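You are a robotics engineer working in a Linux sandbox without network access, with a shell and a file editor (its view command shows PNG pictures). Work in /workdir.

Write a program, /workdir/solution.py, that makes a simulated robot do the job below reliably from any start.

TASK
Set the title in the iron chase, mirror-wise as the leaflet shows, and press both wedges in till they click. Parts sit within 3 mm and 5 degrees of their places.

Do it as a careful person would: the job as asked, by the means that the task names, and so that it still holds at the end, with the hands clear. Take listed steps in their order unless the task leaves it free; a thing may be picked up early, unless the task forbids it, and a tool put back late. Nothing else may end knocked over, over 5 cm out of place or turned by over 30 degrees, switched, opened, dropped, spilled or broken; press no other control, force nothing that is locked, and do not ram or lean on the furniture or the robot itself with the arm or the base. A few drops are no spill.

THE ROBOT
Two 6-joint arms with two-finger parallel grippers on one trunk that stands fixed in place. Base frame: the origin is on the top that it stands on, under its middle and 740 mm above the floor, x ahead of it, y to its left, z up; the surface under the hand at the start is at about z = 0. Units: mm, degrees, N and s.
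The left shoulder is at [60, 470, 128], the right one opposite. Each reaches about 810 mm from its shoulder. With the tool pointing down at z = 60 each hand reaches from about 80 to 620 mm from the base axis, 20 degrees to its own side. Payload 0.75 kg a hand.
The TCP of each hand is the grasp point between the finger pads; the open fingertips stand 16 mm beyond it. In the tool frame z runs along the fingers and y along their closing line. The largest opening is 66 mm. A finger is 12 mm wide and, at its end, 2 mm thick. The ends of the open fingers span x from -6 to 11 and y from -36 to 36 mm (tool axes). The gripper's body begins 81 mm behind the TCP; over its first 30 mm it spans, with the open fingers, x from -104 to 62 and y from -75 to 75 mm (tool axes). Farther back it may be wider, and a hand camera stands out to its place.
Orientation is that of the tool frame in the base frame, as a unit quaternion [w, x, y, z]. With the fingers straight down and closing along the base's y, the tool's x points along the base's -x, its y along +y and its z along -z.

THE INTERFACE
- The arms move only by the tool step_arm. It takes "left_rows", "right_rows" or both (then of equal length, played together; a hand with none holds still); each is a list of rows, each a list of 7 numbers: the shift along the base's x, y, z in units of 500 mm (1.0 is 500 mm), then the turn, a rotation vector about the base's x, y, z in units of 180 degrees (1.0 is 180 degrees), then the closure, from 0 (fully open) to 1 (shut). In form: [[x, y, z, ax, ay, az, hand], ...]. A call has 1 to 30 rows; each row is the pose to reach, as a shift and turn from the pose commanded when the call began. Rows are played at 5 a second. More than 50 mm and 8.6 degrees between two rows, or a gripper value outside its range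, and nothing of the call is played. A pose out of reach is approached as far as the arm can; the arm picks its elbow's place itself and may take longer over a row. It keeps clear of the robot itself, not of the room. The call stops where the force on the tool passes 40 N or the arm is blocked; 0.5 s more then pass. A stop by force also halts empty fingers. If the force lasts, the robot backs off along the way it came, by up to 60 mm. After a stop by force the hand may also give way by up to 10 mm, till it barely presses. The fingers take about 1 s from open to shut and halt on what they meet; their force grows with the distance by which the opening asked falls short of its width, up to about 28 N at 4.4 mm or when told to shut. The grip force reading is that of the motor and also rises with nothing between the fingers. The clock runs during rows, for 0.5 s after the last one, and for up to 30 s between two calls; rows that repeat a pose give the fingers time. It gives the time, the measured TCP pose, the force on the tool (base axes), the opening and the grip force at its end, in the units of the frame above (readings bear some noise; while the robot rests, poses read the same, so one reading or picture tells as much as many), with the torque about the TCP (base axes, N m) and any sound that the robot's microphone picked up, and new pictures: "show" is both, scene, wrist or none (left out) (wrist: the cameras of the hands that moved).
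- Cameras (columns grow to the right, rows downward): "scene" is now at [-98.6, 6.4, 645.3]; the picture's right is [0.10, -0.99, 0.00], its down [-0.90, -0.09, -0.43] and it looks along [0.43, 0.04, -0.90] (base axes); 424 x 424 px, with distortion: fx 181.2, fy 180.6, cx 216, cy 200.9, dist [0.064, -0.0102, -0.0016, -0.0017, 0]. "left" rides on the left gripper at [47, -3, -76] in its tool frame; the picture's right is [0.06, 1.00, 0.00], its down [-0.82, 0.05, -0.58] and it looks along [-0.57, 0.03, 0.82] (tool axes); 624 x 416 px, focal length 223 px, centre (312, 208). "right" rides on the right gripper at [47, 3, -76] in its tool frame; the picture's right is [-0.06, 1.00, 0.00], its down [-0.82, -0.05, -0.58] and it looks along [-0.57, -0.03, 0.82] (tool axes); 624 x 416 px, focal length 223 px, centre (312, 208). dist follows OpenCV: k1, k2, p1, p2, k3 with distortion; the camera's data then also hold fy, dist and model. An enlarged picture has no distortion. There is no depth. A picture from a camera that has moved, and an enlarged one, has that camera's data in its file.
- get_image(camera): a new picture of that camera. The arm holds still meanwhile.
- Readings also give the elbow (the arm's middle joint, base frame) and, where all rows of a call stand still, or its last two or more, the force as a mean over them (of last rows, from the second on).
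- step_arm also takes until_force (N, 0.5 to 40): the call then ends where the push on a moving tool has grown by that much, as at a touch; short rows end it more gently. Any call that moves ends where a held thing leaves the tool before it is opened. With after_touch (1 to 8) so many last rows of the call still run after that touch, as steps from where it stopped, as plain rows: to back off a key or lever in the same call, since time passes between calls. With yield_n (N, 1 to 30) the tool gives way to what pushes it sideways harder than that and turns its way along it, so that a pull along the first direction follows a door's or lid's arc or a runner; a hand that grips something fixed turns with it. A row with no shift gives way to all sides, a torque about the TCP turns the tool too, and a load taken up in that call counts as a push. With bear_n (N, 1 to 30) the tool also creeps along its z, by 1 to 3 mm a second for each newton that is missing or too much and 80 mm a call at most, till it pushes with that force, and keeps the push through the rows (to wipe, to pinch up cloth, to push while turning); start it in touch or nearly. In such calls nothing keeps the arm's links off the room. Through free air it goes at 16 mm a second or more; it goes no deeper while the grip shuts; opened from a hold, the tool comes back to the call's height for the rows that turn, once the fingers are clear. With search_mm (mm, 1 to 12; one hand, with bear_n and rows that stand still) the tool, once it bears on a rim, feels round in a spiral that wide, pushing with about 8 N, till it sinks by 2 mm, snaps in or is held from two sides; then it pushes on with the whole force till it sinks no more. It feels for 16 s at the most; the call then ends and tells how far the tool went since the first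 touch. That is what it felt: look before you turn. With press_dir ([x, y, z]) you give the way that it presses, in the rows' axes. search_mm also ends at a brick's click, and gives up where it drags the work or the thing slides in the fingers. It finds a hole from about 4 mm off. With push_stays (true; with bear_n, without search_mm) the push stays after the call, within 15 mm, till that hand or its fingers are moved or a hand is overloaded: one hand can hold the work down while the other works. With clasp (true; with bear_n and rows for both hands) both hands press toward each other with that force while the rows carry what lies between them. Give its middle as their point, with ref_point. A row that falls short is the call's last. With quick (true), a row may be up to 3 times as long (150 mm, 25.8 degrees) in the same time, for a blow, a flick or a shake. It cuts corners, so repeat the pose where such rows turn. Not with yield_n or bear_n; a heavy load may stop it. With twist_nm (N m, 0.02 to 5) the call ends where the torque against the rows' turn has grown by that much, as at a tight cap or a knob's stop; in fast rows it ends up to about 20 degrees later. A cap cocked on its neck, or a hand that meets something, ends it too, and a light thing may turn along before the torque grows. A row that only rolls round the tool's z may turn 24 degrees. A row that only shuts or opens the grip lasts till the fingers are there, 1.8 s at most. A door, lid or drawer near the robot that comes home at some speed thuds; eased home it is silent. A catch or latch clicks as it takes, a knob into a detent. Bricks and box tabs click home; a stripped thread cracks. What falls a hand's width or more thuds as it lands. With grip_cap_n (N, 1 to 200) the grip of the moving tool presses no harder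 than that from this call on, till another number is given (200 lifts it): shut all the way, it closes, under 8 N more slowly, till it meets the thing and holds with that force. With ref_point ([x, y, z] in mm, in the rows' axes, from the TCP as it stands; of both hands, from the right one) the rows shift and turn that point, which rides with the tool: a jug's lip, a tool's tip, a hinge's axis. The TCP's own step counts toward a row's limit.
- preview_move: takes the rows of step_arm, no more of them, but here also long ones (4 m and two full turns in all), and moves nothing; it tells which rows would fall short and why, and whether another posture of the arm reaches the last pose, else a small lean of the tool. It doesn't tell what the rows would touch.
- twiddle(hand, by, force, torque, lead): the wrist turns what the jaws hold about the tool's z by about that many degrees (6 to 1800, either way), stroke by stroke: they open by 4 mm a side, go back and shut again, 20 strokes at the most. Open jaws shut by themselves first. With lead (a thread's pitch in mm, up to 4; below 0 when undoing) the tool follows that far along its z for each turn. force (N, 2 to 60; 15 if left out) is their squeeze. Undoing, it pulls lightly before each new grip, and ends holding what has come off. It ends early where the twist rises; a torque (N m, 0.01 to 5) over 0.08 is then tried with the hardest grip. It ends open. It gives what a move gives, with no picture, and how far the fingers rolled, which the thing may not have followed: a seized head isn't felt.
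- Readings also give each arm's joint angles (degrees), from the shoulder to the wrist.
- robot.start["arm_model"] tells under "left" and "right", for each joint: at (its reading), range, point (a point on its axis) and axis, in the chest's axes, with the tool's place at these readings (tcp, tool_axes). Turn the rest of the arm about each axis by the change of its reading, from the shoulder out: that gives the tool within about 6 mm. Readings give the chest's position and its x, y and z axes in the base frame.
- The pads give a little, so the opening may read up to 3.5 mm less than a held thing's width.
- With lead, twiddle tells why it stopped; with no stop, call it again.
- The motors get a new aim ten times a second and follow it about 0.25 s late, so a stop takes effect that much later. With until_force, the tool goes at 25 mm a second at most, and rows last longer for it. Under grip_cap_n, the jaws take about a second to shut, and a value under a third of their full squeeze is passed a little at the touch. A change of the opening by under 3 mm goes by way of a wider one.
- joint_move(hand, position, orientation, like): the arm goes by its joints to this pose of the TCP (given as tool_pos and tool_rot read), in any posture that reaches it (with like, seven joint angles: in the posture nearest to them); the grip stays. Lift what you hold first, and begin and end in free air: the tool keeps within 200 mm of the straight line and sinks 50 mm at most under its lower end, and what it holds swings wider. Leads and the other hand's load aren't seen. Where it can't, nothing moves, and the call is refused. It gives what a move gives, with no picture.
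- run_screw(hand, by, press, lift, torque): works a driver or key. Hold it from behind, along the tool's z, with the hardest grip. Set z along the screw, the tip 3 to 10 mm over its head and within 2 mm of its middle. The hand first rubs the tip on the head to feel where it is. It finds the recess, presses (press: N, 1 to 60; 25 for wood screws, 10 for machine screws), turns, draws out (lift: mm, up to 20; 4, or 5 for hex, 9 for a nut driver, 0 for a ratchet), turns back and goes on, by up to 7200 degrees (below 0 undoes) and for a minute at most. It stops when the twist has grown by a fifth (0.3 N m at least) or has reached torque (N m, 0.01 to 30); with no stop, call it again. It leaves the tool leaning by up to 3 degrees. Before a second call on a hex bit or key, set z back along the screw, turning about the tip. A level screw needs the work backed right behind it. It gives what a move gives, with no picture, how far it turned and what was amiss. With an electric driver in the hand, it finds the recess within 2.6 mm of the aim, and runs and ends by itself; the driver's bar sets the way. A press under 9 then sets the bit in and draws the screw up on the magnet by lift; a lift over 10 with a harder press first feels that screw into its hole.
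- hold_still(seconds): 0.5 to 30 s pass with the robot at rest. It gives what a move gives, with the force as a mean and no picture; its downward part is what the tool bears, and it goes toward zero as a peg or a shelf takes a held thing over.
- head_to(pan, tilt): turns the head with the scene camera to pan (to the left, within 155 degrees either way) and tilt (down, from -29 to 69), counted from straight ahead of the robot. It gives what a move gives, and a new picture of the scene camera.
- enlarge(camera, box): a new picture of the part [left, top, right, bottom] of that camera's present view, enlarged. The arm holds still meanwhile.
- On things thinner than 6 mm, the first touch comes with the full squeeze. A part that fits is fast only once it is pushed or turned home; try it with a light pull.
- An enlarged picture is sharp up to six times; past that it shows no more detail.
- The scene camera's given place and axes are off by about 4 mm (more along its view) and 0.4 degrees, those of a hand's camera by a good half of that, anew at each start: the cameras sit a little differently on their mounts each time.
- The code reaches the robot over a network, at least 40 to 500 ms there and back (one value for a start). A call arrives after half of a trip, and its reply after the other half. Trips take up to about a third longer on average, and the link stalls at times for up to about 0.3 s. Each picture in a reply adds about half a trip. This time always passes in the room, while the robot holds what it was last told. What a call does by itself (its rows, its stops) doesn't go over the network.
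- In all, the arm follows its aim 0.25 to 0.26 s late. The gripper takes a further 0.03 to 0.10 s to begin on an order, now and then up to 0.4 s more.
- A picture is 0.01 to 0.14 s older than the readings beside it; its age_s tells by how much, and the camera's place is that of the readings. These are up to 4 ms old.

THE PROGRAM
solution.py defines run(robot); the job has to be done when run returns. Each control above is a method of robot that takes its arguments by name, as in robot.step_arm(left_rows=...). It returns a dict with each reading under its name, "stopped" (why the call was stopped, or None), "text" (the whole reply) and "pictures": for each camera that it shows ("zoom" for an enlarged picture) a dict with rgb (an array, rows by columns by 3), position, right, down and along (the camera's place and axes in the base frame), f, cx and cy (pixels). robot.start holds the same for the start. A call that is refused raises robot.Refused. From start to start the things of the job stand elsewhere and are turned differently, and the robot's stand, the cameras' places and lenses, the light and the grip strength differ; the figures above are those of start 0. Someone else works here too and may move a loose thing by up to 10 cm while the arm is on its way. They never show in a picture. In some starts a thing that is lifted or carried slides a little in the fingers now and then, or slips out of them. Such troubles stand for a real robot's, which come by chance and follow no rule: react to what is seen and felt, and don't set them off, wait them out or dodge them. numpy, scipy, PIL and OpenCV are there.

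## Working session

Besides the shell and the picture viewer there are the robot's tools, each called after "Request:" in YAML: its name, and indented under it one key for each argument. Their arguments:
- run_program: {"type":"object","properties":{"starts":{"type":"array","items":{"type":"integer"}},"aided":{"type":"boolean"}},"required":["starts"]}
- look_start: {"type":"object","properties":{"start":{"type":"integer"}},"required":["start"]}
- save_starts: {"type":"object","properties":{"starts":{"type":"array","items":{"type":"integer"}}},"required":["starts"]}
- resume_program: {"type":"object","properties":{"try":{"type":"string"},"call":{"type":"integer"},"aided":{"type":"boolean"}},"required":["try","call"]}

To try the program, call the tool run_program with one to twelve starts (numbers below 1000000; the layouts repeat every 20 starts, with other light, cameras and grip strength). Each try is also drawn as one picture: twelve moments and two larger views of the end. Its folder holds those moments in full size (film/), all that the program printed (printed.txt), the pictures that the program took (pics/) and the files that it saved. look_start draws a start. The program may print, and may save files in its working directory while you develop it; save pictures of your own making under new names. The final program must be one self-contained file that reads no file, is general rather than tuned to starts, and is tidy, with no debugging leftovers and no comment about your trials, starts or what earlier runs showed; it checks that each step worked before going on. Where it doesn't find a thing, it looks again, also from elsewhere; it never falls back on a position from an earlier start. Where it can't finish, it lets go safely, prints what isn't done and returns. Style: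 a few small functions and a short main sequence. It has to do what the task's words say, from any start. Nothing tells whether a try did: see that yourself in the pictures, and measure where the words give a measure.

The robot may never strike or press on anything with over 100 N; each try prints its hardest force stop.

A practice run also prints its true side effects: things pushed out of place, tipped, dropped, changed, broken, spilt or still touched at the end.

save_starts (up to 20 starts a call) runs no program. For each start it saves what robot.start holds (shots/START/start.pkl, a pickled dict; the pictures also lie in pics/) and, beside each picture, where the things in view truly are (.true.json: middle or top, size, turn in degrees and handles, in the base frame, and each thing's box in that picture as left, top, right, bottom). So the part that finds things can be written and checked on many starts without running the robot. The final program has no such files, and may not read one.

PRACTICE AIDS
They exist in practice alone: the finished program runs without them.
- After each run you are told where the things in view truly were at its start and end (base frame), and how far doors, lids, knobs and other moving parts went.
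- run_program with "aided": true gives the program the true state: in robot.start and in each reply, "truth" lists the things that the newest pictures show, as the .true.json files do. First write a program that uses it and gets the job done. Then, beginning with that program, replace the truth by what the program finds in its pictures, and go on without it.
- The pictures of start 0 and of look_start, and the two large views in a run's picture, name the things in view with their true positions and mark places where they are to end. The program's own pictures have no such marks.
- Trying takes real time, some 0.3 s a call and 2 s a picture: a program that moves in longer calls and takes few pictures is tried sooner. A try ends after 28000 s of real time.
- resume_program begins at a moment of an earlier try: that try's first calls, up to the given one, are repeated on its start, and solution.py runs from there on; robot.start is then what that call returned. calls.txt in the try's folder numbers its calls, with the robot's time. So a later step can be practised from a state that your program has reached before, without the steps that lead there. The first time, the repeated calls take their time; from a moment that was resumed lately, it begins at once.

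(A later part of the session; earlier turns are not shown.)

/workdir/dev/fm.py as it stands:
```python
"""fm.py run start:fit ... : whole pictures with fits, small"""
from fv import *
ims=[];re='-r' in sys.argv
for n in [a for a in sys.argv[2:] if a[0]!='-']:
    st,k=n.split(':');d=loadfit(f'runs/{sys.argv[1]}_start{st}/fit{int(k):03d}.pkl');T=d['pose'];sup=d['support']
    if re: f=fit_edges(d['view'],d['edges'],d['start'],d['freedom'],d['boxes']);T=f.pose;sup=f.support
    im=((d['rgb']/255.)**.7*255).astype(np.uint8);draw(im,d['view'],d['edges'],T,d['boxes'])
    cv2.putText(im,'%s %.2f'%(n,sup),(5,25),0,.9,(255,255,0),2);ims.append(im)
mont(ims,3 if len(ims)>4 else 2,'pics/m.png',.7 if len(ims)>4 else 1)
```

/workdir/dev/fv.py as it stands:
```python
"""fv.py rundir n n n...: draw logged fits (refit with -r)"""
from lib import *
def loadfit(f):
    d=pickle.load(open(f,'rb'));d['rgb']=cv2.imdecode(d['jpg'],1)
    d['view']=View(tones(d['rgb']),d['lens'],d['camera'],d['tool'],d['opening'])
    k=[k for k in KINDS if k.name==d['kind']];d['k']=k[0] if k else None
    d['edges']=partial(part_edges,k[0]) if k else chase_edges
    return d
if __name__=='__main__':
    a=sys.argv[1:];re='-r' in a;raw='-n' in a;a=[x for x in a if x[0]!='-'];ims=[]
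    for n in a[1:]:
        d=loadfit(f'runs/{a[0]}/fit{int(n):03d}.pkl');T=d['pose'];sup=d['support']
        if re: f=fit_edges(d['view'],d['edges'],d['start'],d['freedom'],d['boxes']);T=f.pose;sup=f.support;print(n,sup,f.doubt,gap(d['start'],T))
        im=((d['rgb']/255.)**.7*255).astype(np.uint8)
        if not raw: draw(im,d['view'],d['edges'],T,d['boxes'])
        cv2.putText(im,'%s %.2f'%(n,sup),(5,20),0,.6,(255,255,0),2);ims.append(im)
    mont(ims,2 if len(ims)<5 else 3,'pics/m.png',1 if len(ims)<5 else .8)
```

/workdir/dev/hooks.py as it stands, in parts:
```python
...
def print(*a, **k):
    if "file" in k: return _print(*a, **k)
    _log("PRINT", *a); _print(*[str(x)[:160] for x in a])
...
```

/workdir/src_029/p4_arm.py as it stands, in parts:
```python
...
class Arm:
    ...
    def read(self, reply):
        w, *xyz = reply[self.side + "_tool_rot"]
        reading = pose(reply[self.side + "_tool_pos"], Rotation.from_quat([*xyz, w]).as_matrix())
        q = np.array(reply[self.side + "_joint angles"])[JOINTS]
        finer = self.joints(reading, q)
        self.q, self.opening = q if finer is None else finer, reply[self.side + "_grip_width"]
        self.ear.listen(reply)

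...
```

```bash
cd /workdir; python3 dev/fm.py 030 129:59 129:61 129:64 129:77 129:83 129:84
```

```text
(no output)
```

View /workdir/pics/m.png

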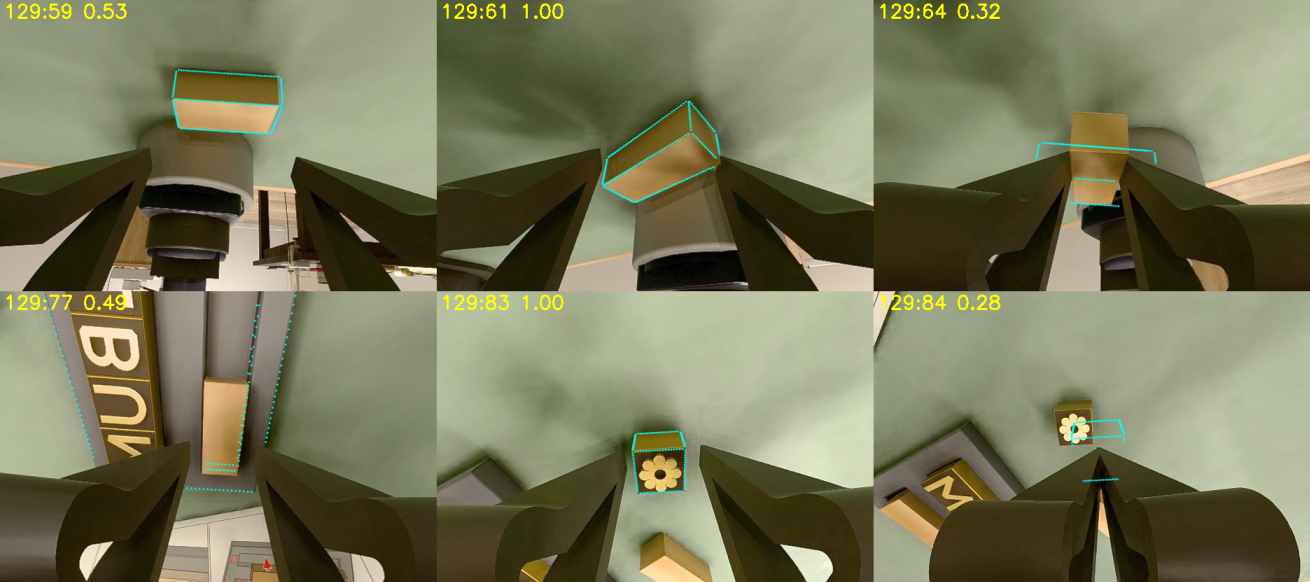

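```bash
cd /workdir; cp -r src src_030; awk 'length>120 {print FILENAME":"FNR": "length}' src/*.py; python3 - <<'EOF'
import ast,glob,re
s=''.join(open(f).read() for f in sorted(glob.glob('src/p*.py')))
t=ast.parse(s)
for n in ast.walk(t):
    if isinstance(n,ast.FunctionDef):
        L=n.end_lineno-n.lineno+1
        if L>20: print('long',n.name,L)
        if len(re.findall(r'\b'+n.name+r'\b',s))<2: print('unused',n.name)
for n in t.body:
    if isinstance(n,ast.Assign):
        for x in ast.walk(n.targets[0]):
            if isinstance(x,ast.Name) and len(re.findall(r'\b'+x.id+r'\b',s))<2: print('unused',x.id)
    if isinstance(n,(ast.Import,ast.ImportFrom)):
        for a in n.names:
            k=a.asname or a.name
            if len(re.findall(r'\b'+k+r'\b',s))<2: print('unused import',k)
print(sum(isinstance(n,ast.FunctionDef) for n in ast.walk(t)))
EOF
python3 --version; python3 -m pyflakes --version
```

```text
src/p2_edges.py:45: 121
src/p2_edges.py:246: 123
src/p3_find.py:194: 121
src/p3_find.py:196: 121
src/p3_find.py:214: 132
src/p4_arm.py:46: 129
src/p4_arm.py:197: 123
src/p5_plan.py:11: 125
src/p5_plan.py:12: 133
src/p5_plan.py:167: 127
src/p5_plan.py:175: 124
src/p5_plan.py:201: 123
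src/p5_plan.py:210: 125
src/p6_job.py:87: 121
src/p6_job.py:249: 124
long edge_profiles 23
long fit_from 29
long find_parts 24
long insert 26
long press 23
139
Python 3.13.15
python3.13: No module named pyflakes
```

```bash
cd /workdir && cat build.sh && wc -l src/*.py && cat src/p1_base.py src/p2_edges.py
```

```text
#!/bin/bash
cd /workdir
if [ "$1" = final ]; then cat src/p*.py > solution.py; else cat src/p*.py dev/hooks.py > solution.py; fi
python3 -m py_compile solution.py && wc -l solution.py
  148 src/p1_base.py
  252 src/p2_edges.py
  266 src/p3_find.py
  204 src/p4_arm.py
  245 src/p5_plan.py
  284 src/p6_job.py
 1399 total
"""Set the title in the iron chase, mirror-wise, and press both wedges home.

The scene camera finds the parts, the chase and what stands in the way. Every grasp and every
insertion is then steered by the hand camera, which measures part and chase against the hand.
Poses are 4 x 4 matrices; units are mm, degrees, N.
"""
import re
from collections import Counter, namedtuple
from contextlib import suppress
from functools import cache, partial
from itertools import islice, product

import cv2
import numpy as np
from numpy.lib.stride_tricks import sliding_window_view
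from scipy.ndimage import center_of_mass, gaussian_filter1d, grey_opening, label, maximum_filter, minimum_filter
from scipy.spatial import ConvexHull
from scipy.spatial.transform import Rotation

# ---------------------------------------------------------------------------------------------
# The job. The chase's frame lies under its middle: x toward the red marks, y toward the wide
# channel. A part's frame is the middle of its body, with the chase's axes once it is set.

CHASE = np.array([176.0, 110.0, 18.0])
FLOOR, CHAMFER_FOOT, CHANNEL_END = 8.0, 16.2, 72.4
TITLE_ROW, ORNAMENT_ROW = 24.0, -28.25
CHANNELS = {TITLE_ROW: 15.7, ORNAMENT_ROW: 11.65}           # middle: half width
MARK_X = (76.2, 84.2)

Kind = namedtuple("Kind", "name size bevel colour turns")   # bevel: round its foot; turns: yaws that look alike
M = Kind("letter M", (29, 30, 20), 0.5, "yellow", (0,))
U = Kind("letter U", (25, 30, 20), 0.5, "yellow", (0,))
B = Kind("letter B", (23, 30, 20), 0.5, "yellow", (0,))
L = Kind("letter L", (21, 30, 20), 0.5, "yellow", (0,))
A = Kind("letter A", (27, 30, 20), 0.5, "yellow", (0,))
ROSETTE = Kind("rosette", (22, 22, 20), 0.5, "yellow", (0, 90, 180, 270))
SPACER = Kind("spacer", (52, 22, 20), 2, "wood", (0, 180))
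RED = Kind("red wedge", (16, 30, 22), 3.3, "red", (0, 180))
ORANGE = Kind("orange wedge", (16, 22, 22), 3.3, "orange", (0, 180))
WEDGES = (RED, ORANGE)

Part = namedtuple("Part", "kind pose")
Step = namedtuple("Step", "kind x y")
# In the leaflet's order. A row's first part keeps off the end wall; the next one pushes it there.
STEPS = (Step(M, -54.2, TITLE_ROW), Step(U, -30.2, TITLE_ROW), Step(B, -5.9, TITLE_ROW),
         Step(L, 16.4, TITLE_ROW), Step(A, 40.7, TITLE_ROW), Step(RED, 63.8, TITLE_ROW),
         Step(SPACER, -42.6, ORNAMENT_ROW), Step(ROSETTE, -8.7, ORNAMENT_ROW),
         Step(SPACER, 28.4, ORNAMENT_ROW), Step(ORANGE, 63.8, ORNAMENT_ROW))


def arc(x, y, rx, ry, first, last):
    return [(x + rx * np.cos(a), y + ry * np.sin(a)) for a in np.radians(np.linspace(first, last, 12))]


STROKE, RELIEF = 3.7, 3.0                                   # a glyph's width and height
GLYPHS = {                                                  # strokes on a type's face, mirrored
    M: [[(-9.5, -10), (-9.5, 10), (0, -4), (9.5, 10), (9.5, -10)]],
    U: [[(-7.1, 10.3)] + arc(0, -3.5, 7.1, 7, 180, 360) + [(7.1, 10.3)]],
    B: [[(6, 0.7), (6, 10.3)] + arc(0, 5.5, 4.8, 4.8, 90, 270) + [(6, 0.7), (6, -10.3)]
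        + arc(-0.5, -4.8, 5.6, 5.5, 270, 90)],
    L: [[(5, 10.3), (5, -10.4), (-5.5, -10.4)]],
    A: [[(-8.2, -10.3), (0, 10), (8.2, -10.3)], [(-5, -3.7), (5, -3.7)]],
    ROSETTE: [arc(0, 0, 4.5, 4.5, 0, 360)]
    + [[(5 * np.cos(a), 5 * np.sin(a)), (7.3 * np.cos(a), 7.3 * np.sin(a))] for a in np.arange(8) * np.pi / 4],
}


class Trouble(Exception):
    """A step did not work out; the job goes on from a fresh look."""


# ---------------------------------------------------------------------------------------------
# Poses

X, Y, Z = np.eye(3)
DOWN = np.diag([-1.0, 1, -1])                               # the fingers point down, closing along y
inv = np.linalg.inv


def unit(v):
    return v / np.maximum(np.linalg.norm(v, axis=-1, keepdims=True), 1e-9)


def pose(position=(0, 0, 0), rotation=np.eye(3)):
    T = np.eye(4)
    T[:3, :3], T[:3, 3] = rotation, position
    return T


def turn(rotvec):
    return Rotation.from_rotvec(rotvec, degrees=True).as_matrix()


def rotvec_of(rotation):
    return Rotation.from_matrix(rotation[:3, :3]).as_rotvec(degrees=True)


def flat(x, y, z=0.0, yaw=0.0):
    return pose((x, y, z), turn(Z * yaw))


def yaw_of(T):
    return np.degrees(np.arctan2(T[1, 0] - T[0, 1], T[0, 0] + T[1, 1]))


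def tilt_of(T):
    return np.degrees(np.arccos(np.clip(T[2, 2], -1, 1)))


def wrap(angle):
    return (angle + 180) % 360 - 180


def moved(T, points):
    return points @ T[:3, :3].T + T[:3, 3]


def shifted(T, shift):
    return pose(shift) @ T


def nudged(T, twist):
    """T, turned about its own origin by twist[3:] and shifted by twist[:3], in the outer axes."""
    return pose(T[:3, 3] + twist[:3], turn(twist[3:]) @ T[:3, :3])


def gap(T, goal):
    """The twist that takes T to goal."""
    return np.r_[goal[:3, 3] - T[:3, 3], rotvec_of(goal[:3, :3] @ T[:3, :3].T)]


def line(start, goal, shift=25.0, angle=5.5, spin=0.0):
    """Poses in even steps from start to goal, which spin by that much about z on the way."""
    twist = gap(nudged(start, np.r_[0, 0, 0, 0, 0, spin]), goal)
    count = int(max(np.linalg.norm(twist[:3]) / shift, np.linalg.norm(twist[3:] + Z * spin) / angle)) + 1
    return [nudged(nudged(start, np.r_[0, 0, 0, 0, 0, share * spin]), share * twist)
            for share in np.arange(1, count + 1) / count]


def lying(kind, x, y, yaw, tip):
    """The pose of a part that lies on the bench, tipped from upright by a rotation vector."""
    return pose((x, y, np.abs(turn(tip)[2]) @ kind.size / 2), turn(Z * yaw) @ turn(tip))


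def corners(size):
    return np.array([(x, y, z) for x in (-1, 1) for y in (-1, 1) for z in (-1, 1)]) * np.array(size) / 2


# ---------------------------------------------------------------------------------------------
# Pictures, and fitting a known shape to the edges in them

LIGHT, REDNESS, YELLOWNESS = np.eye(3)                      # the three tones of a pixel
WARMTH = REDNESS + 0.4 * YELLOWNESS
GREYNESS = 1.5 * (REDNESS - YELLOWNESS)


def tones(rgb):
    """Log brightness and log colour ratios, counted from those of the green mat."""
    rgb = rgb.astype(np.float32) + 10
    r, g, b = np.log(rgb).transpose(2, 0, 1)
    tone = np.dstack([np.log(rgb.mean(2)), r - g, g - b])
    lit = tone[::3, ::3].reshape(-1, 3)
    lit = lit[lit[:, 0] >= np.percentile(lit[:, 0], 90) - 0.9]
    mat = np.median(lit[lit[:, 1] <= np.percentile(lit[:, 1], 20)], 0)
    return tone - np.median(lit[np.abs(lit[:, 1] - mat[1]) <= 0.05], 0)


def camera_pose(picture):
    axes = np.column_stack([picture["right"], picture["down"], picture["along"]])
    return pose(picture["position"], Rotation.from_matrix(axes).as_matrix())


def pixels(picture, camera, points):
    seen = moved(inv(camera), points)
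    return seen[..., :2] / np.maximum(seen[..., 2:], 1) * picture["f"] + (picture["cx"], picture["cy"])


def finger_outlines(opening):
    """Each finger's outline as the hand's camera sees it, in the tool's frame: down its inner edge,
    across its tip, up its outer edge and round its carrier."""
    outline = np.array([(-12.5, 2.2, -24), (-1.2, -0.4, 15), (8.5, -0.4, 15), (8.5, 1.1, 15), (17.2, 15.8, -24),
                        (18, 120, -24), (-20, 120, -50), (-20, 3.9, -50)])
    return [(outline + Y * opening / 2) * (1, side, 1) for side in (-1, 1)]


class View:
    """A picture without distortion. tool and opening tell where a hand camera's fingers are."""

    def __init__(self, tone, lens, camera, tool=None, opening=0.0):
        self.tone, self.lens, self.camera, self.tool, self.opening = tone, lens, camera, tool, opening
        hidden = np.pad(np.zeros(np.subtract(tone.shape[:2], 2), np.uint8), 1, constant_values=1)
        if tool is not None:
            cv2.fillPoly(hidden, [np.int32(self.project(moved(tool, finger))) for finger in finger_outlines(opening)], 1)
        self.hidden = cv2.dilate(hidden, np.ones((7, 7))) > 0

    @property
    def eye(self):
        return self.camera[:3, 3]

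    def project(self, points):
        return pixels(self.lens, self.camera, points) - 0.5

    def at(self, uv):
        uv = uv.astype(np.float32)
        return cv2.remap(self.tone, uv[..., 0], uv[..., 1], cv2.INTER_LINEAR, borderMode=cv2.BORDER_REPLICATE)

    def plan(self, frame, xs, ys):
        """The tones on a grid in a frame's x-y plane; rows go with xs, columns with ys."""
        grid = np.stack(np.meshgrid(xs, ys, [0.0], indexing="ij"), -1)[:, :, 0]
        return self.at(self.project(moved(frame, grid)))

    def sees(self, points, boxes=()):
        """Which points lie in the picture, and behind neither a finger nor a (pose, size) box."""
        u, v = np.int32(self.project(points).clip(0, np.subtract(self.hidden.shape[::-1], 1))).T
        free = ~self.hidden[v, u]
        for T, size in boxes:
            eye = moved(inv(T), self.eye)
            ray = moved(inv(T), points) - eye + 1e-9
            planes = (np.array([-1, 1])[:, None, None] * (np.array(size) / 2 + (1, 1, RELIEF)) - eye) / ray
            enters, leaves = planes.min(0).max(1), planes.max(0).min(1)
            free &= (enters > leaves) | (enters > 1)
        return free


def edge(a, b, high, tone, pitch):
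    """Points from a to b on an edge where the tone rises in the direction high."""
    a, b = np.array(a, float), np.array(b, float)
    count = max(4, round(np.linalg.norm(b - a) / pitch))
    points = a + (b - a) * ((np.arange(count) + 1) / (count + 1))[:, None]
    return np.hstack([points, np.tile(np.r_[unit(b - a), high, tone], (count, 1))])


def sides(x, y, half_x, half_y):
    """A rectangle's sides as (one end, other end, outward direction)."""
    middle = np.array([x, y, 0.0])
    for out, far, along in ((X, half_x, Y * half_y), (Y, half_y, X * half_x)):
        for sign in (-1, 1):
            yield middle + sign * out * far - along, middle + sign * out * far + along, sign * out


def chase_edges(eye):
    """The chase's edges that show from eye: its outline, the dark channel walls, the red marks."""
    top, edges = Z * CHASE[2], []
    for a, b, out in sides(0, 0, *CHASE[:2] / 2):
        if (eye - a) @ out > 0.06 * eye[2]:
            inset = top - 0.3 * out - 0.3 * Z
            edges += [edge(a + inset, b + inset, -out, LIGHT + GREYNESS, 3), edge(a, b, 0 * out, LIGHT, 4)]
        else:
            inset = top - 0.1 * out - 0.4 * Z
            edges.append(edge(a + inset, b + inset, -out, GREYNESS, 3))
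    for row, half in CHANNELS.items():
        for a, b, out in sides(0, row, CHANNEL_END, half):
            slant, pitch = (a - eye) @ out / eye[2], 4 if out[1] else 2
            if slant > 0.08 or out[0] and slant > -0.6:
                edges.append(edge(a + Z * CHAMFER_FOOT, b + Z * CHAMFER_FOOT, out, LIGHT, pitch))
            if slant > 0.08:
                edges.append(edge(a + Z * FLOOR, b + Z * FLOOR, -out, LIGHT, 1.5 * pitch))
        for a, b, out in sides(np.mean(MARK_X), row, np.ptp(MARK_X) / 2, 8):
            edges.append(edge(a + top, b + top, -out, 0.5 * REDNESS, 2))
    return np.vstack(edges)


@cache
def body(kind):
    """A part's corners, and its edges as (one end, other end, one face's plane, other face's plane)."""
    top = np.array(kind.size) / 2 - 0.1
    rings = (top, top * (1, 1, -1) + Z * kind.bevel, top * (1, 1, -1) - (X + Y) * kind.bevel)
    hull = ConvexHull([ring * (x, y, 1) for ring in rings for x, y in product((-1, 1), repeat=2)])
    edges = [(*hull.points[np.delete(hull.simplices[i], k)], *hull.equations[[i, j]])
             for (i, k), j in np.ndenumerate(hull.neighbors) if j < i and not np.allclose(*hull.equations[[i, j]])]
    return hull.points, [(a, b, one, other) for a, b, one, other in edges if np.linalg.norm(b - a) > 4]


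def part_edges(kind, eye):
    """A part's edges that show from eye: its outline and its creases. A type's face is dark."""
    outline = 0.5 * REDNESS + 0.7 * YELLOWNESS if kind in GLYPHS else REDNESS + 0.2 * LIGHT
    edges = []
    for a, b, *faces in body(kind)[1]:
        shown = sorted((face[:3] for face in faces if face @ (*eye, 1) > 0), key=lambda normal: normal[2])
        on_top = min(a[2], b[2]) > 0
        if len(shown) == 1:
            edges.append(edge(a, b, -a - b, outline + 0.3 * (kind is SPACER and on_top) * LIGHT, 1.2))
        elif shown and kind not in GLYPHS:
            edges.append(edge(a, b, np.zeros(3), LIGHT, 1.2))
        elif shown and on_top:
            inset = 0.2 * Z - 0.5 * shown[0]
            edges.append(edge(a + inset, b + inset, shown[0], LIGHT + 0.5 * YELLOWNESS, 1.2))
    return np.vstack(edges)


def finger_edges(opening, eye):
    """The edges of the dark fingers near their tips."""
    return np.vstack([edge(finger[k], finger[k + 1], high * np.sign(finger[0, 1]) * Y + (k == 3) * X, LIGHT, 1)
                      for finger in finger_outlines(opening) for k, high in ((0, -1), (1, -1), (3, 1))])


def edge_profiles(view, edges, T, freedom, boxes):
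    """For the visible edge points: how each moves across its edge (pixels per unit of freedom),
    the offsets (pixels) searched across it, how strong a fitting edge is at each offset, along
    which axis its edge runs (-1 for a crease, which may be too faint to see), and pixels to the mm."""
    edges = edges(moved(inv(T), view.eye))
    edges = edges[view.sees(moved(T, edges[:, :3]), boxes)]
    if len(edges) < 15:
        return None
    points = moved(T, edges[:, :3])
    uv = view.project(points)
    along = unit(view.project(points + 0.1 * edges[:, 3:6] @ T[:3, :3].T) - uv)
    across = along[:, ::-1] * (1, -1)
    rise = np.sign(((view.project(points + 0.01 * edges[:, 6:9] @ T[:3, :3].T) - uv) * across).sum(1))
    motions = freedom[:, None, :3] + np.cross(np.radians(freedom[:, None, 3:]), points - T[:3, 3])
    slope = ((view.project(points + 0.01 * motions) - uv) * across).sum(2).T / 0.01
    reach = np.clip(3.5 * np.linalg.norm(slope, axis=1).max(), 8, 80) // 1
    offsets = np.arange(-reach, reach + 0.1, 0.5)
    line = uv[:, None] + across[:, None] * offsets[:, None]
    tone = sum(view.at(line + k * along[:, None]) for k in (-2, -1, 0, 1, 2)) / 5
    step = 6 * gaussian_filter1d(np.einsum("nsc,nc->ns", tone, edges[:, 9:]), 1.6, order=1, mode="nearest")
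    strength = np.where(rise[:, None] == 0, np.abs(step), step * rise[:, None])
    axis = np.where(rise == 0, -1, np.abs(edges[:, 3:6]).argmax(1))
    return slope, offsets, strength, axis, view.lens["f"] / moved(inv(view.camera), points)[:, 2]


def edge_peaks(offsets, strength):
    """Where the profiles peak (between samples too), and how much each peak counts."""
    before, after = np.roll(strength, 1, 1), np.roll(strength, -1, 1)
    peak = (strength > before) & (strength >= after) & (strength > 0.04)
    peak[:, [0, -1]] = False
    where = offsets + 0.25 * (after - before) / np.maximum(2 * strength - before - after, 1e-6) * peak
    rival = maximum_filter(strength, (1, 13))
    return where, peak * np.tanh(strength / 0.2) * (strength / np.maximum(rival, 1e-6)) ** 2


def best_guess(slope, offsets, worth):
    """The setting of the freedoms that lays most points on edges, by narrowing random trials."""
    rng = np.random.default_rng(0)
    count, n = 1200, slope.shape[1]
    trials = 1.3 * rng.standard_normal((3 * count, n))
    for _ in range(6):
        shifts = trials @ slope.T
        blur = np.clip(0.22 * np.median(shifts.std(0)), 0.7, 6)
        near = np.tanh(gaussian_filter1d(worth, 2 * blur, mode="constant") * 5 * blur)
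        index = np.rint(2 * (shifts - offsets[0])).astype(int).clip(0, len(offsets) - 1)
        score = near[np.arange(len(slope)), index].mean(1) - 0.004 * (trials ** 2).sum(1)
        best = trials[np.argsort(-score)[:40]]
        spread = 0.6 * (best - best.mean(0)).T @ rng.standard_normal((40, count)) / np.sqrt(40)
        trials = best[rng.integers(40, size=count)] + spread.T
    return best[0]


Fit = namedtuple("Fit", "pose used support doubt closeness")


def freedoms(doubts, frame):
    """Twists of these sizes along and about a frame's axes."""
    return (np.diag(doubts).reshape(6, 2, 3) @ frame[:3, :3].T).reshape(6, 6)


def fit_from(view, edges, start, freedom, boxes, used):
    """One run of fit_edges, which begins with that much of each freedom used."""
    n = len(freedom)
    room = np.eye(n)
    for stage in range(4):
        profiles = edge_profiles(view, edges, nudged(start, used @ freedom), room @ freedom, boxes)
        if profiles is None:
            return Fit(start, 0 * used, 0.0, np.full(3, 99.0), 0.0)
        slope, offsets, strength, axis, scale = profiles
        where, worth = edge_peaks(offsets, strength)
        change = best_guess(slope, offsets, worth) if stage < 2 else np.zeros(n)
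        rows = np.arange(len(slope))
        for width in ((3, 2, 1.5), (2, 1.5, 1), (1.5, 1, 1), (1, 0.8, 0.8))[stage]:
            miss = where - (slope @ change)[:, None]
            weight = worth / (1 + (miss / width) ** 2) ** 2
            pick = weight.argmax(1)
            miss, weight = miss[rows, pick], weight[rows, pick]
            normal = slope.T @ (slope * weight[:, None]) / (2 * width) ** 2 + room @ room.T
            pull = slope.T @ (weight * miss) / (2 * width) ** 2 - room @ (used + change @ room)
            change = change + np.linalg.solve(normal, pull)
        used = used + change @ room
        spread = room.T @ inv(normal) @ room
        room = np.linalg.cholesky(inv(inv(25 * spread + 0.01 * np.eye(n)) + 4 * np.eye(n))).T
    T = nudged(start, used @ freedom)
    own = freedom[:, :3] @ T[:3, :3]
    on_edge = (np.abs(miss) < np.maximum(1.2 * scale, 2)) & (worth[rows, pick] > 0.25)
    support = min((on_edge[axis == k].sum() + 2) / (np.sum(axis == k) + 2) for k in (0, 1))
    closeness = np.sum((worth[rows, pick] / (1 + (2 * miss / scale) ** 2))[axis >= 0]) / (np.sum(axis >= 0) + 20)
    return Fit(T, used, support, np.sqrt(np.diag(own.T @ spread @ own)), closeness)


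def fit_edges(view, edges, start, freedom, boxes=(), retries=10):
    """Fit a shape's pose. freedom lists the twists (one standard deviation each) by which it may
    differ from start. Gives the pose, how much of each freedom it took, the share of the visible
    edge points that lie on an edge (the lesser of lengthwise and crosswise), and the doubt (mm)
    left in its position. A poor fit is tried anew from other guesses, with more freedom."""
    best = fit_from(view, edges, start, freedom, boxes, np.zeros(len(freedom)))
    for guess in np.random.default_rng(0).standard_normal((retries, len(freedom))) * np.linspace(0, 0.9, retries)[:, None]:
        if best.support < 0.75:
            fit = fit_from(view, edges, start, 2 * freedom, boxes, guess)
            best = fit._replace(used=2 * fit.used) if fit.support > best.support + 0.12 else best
    return best
```

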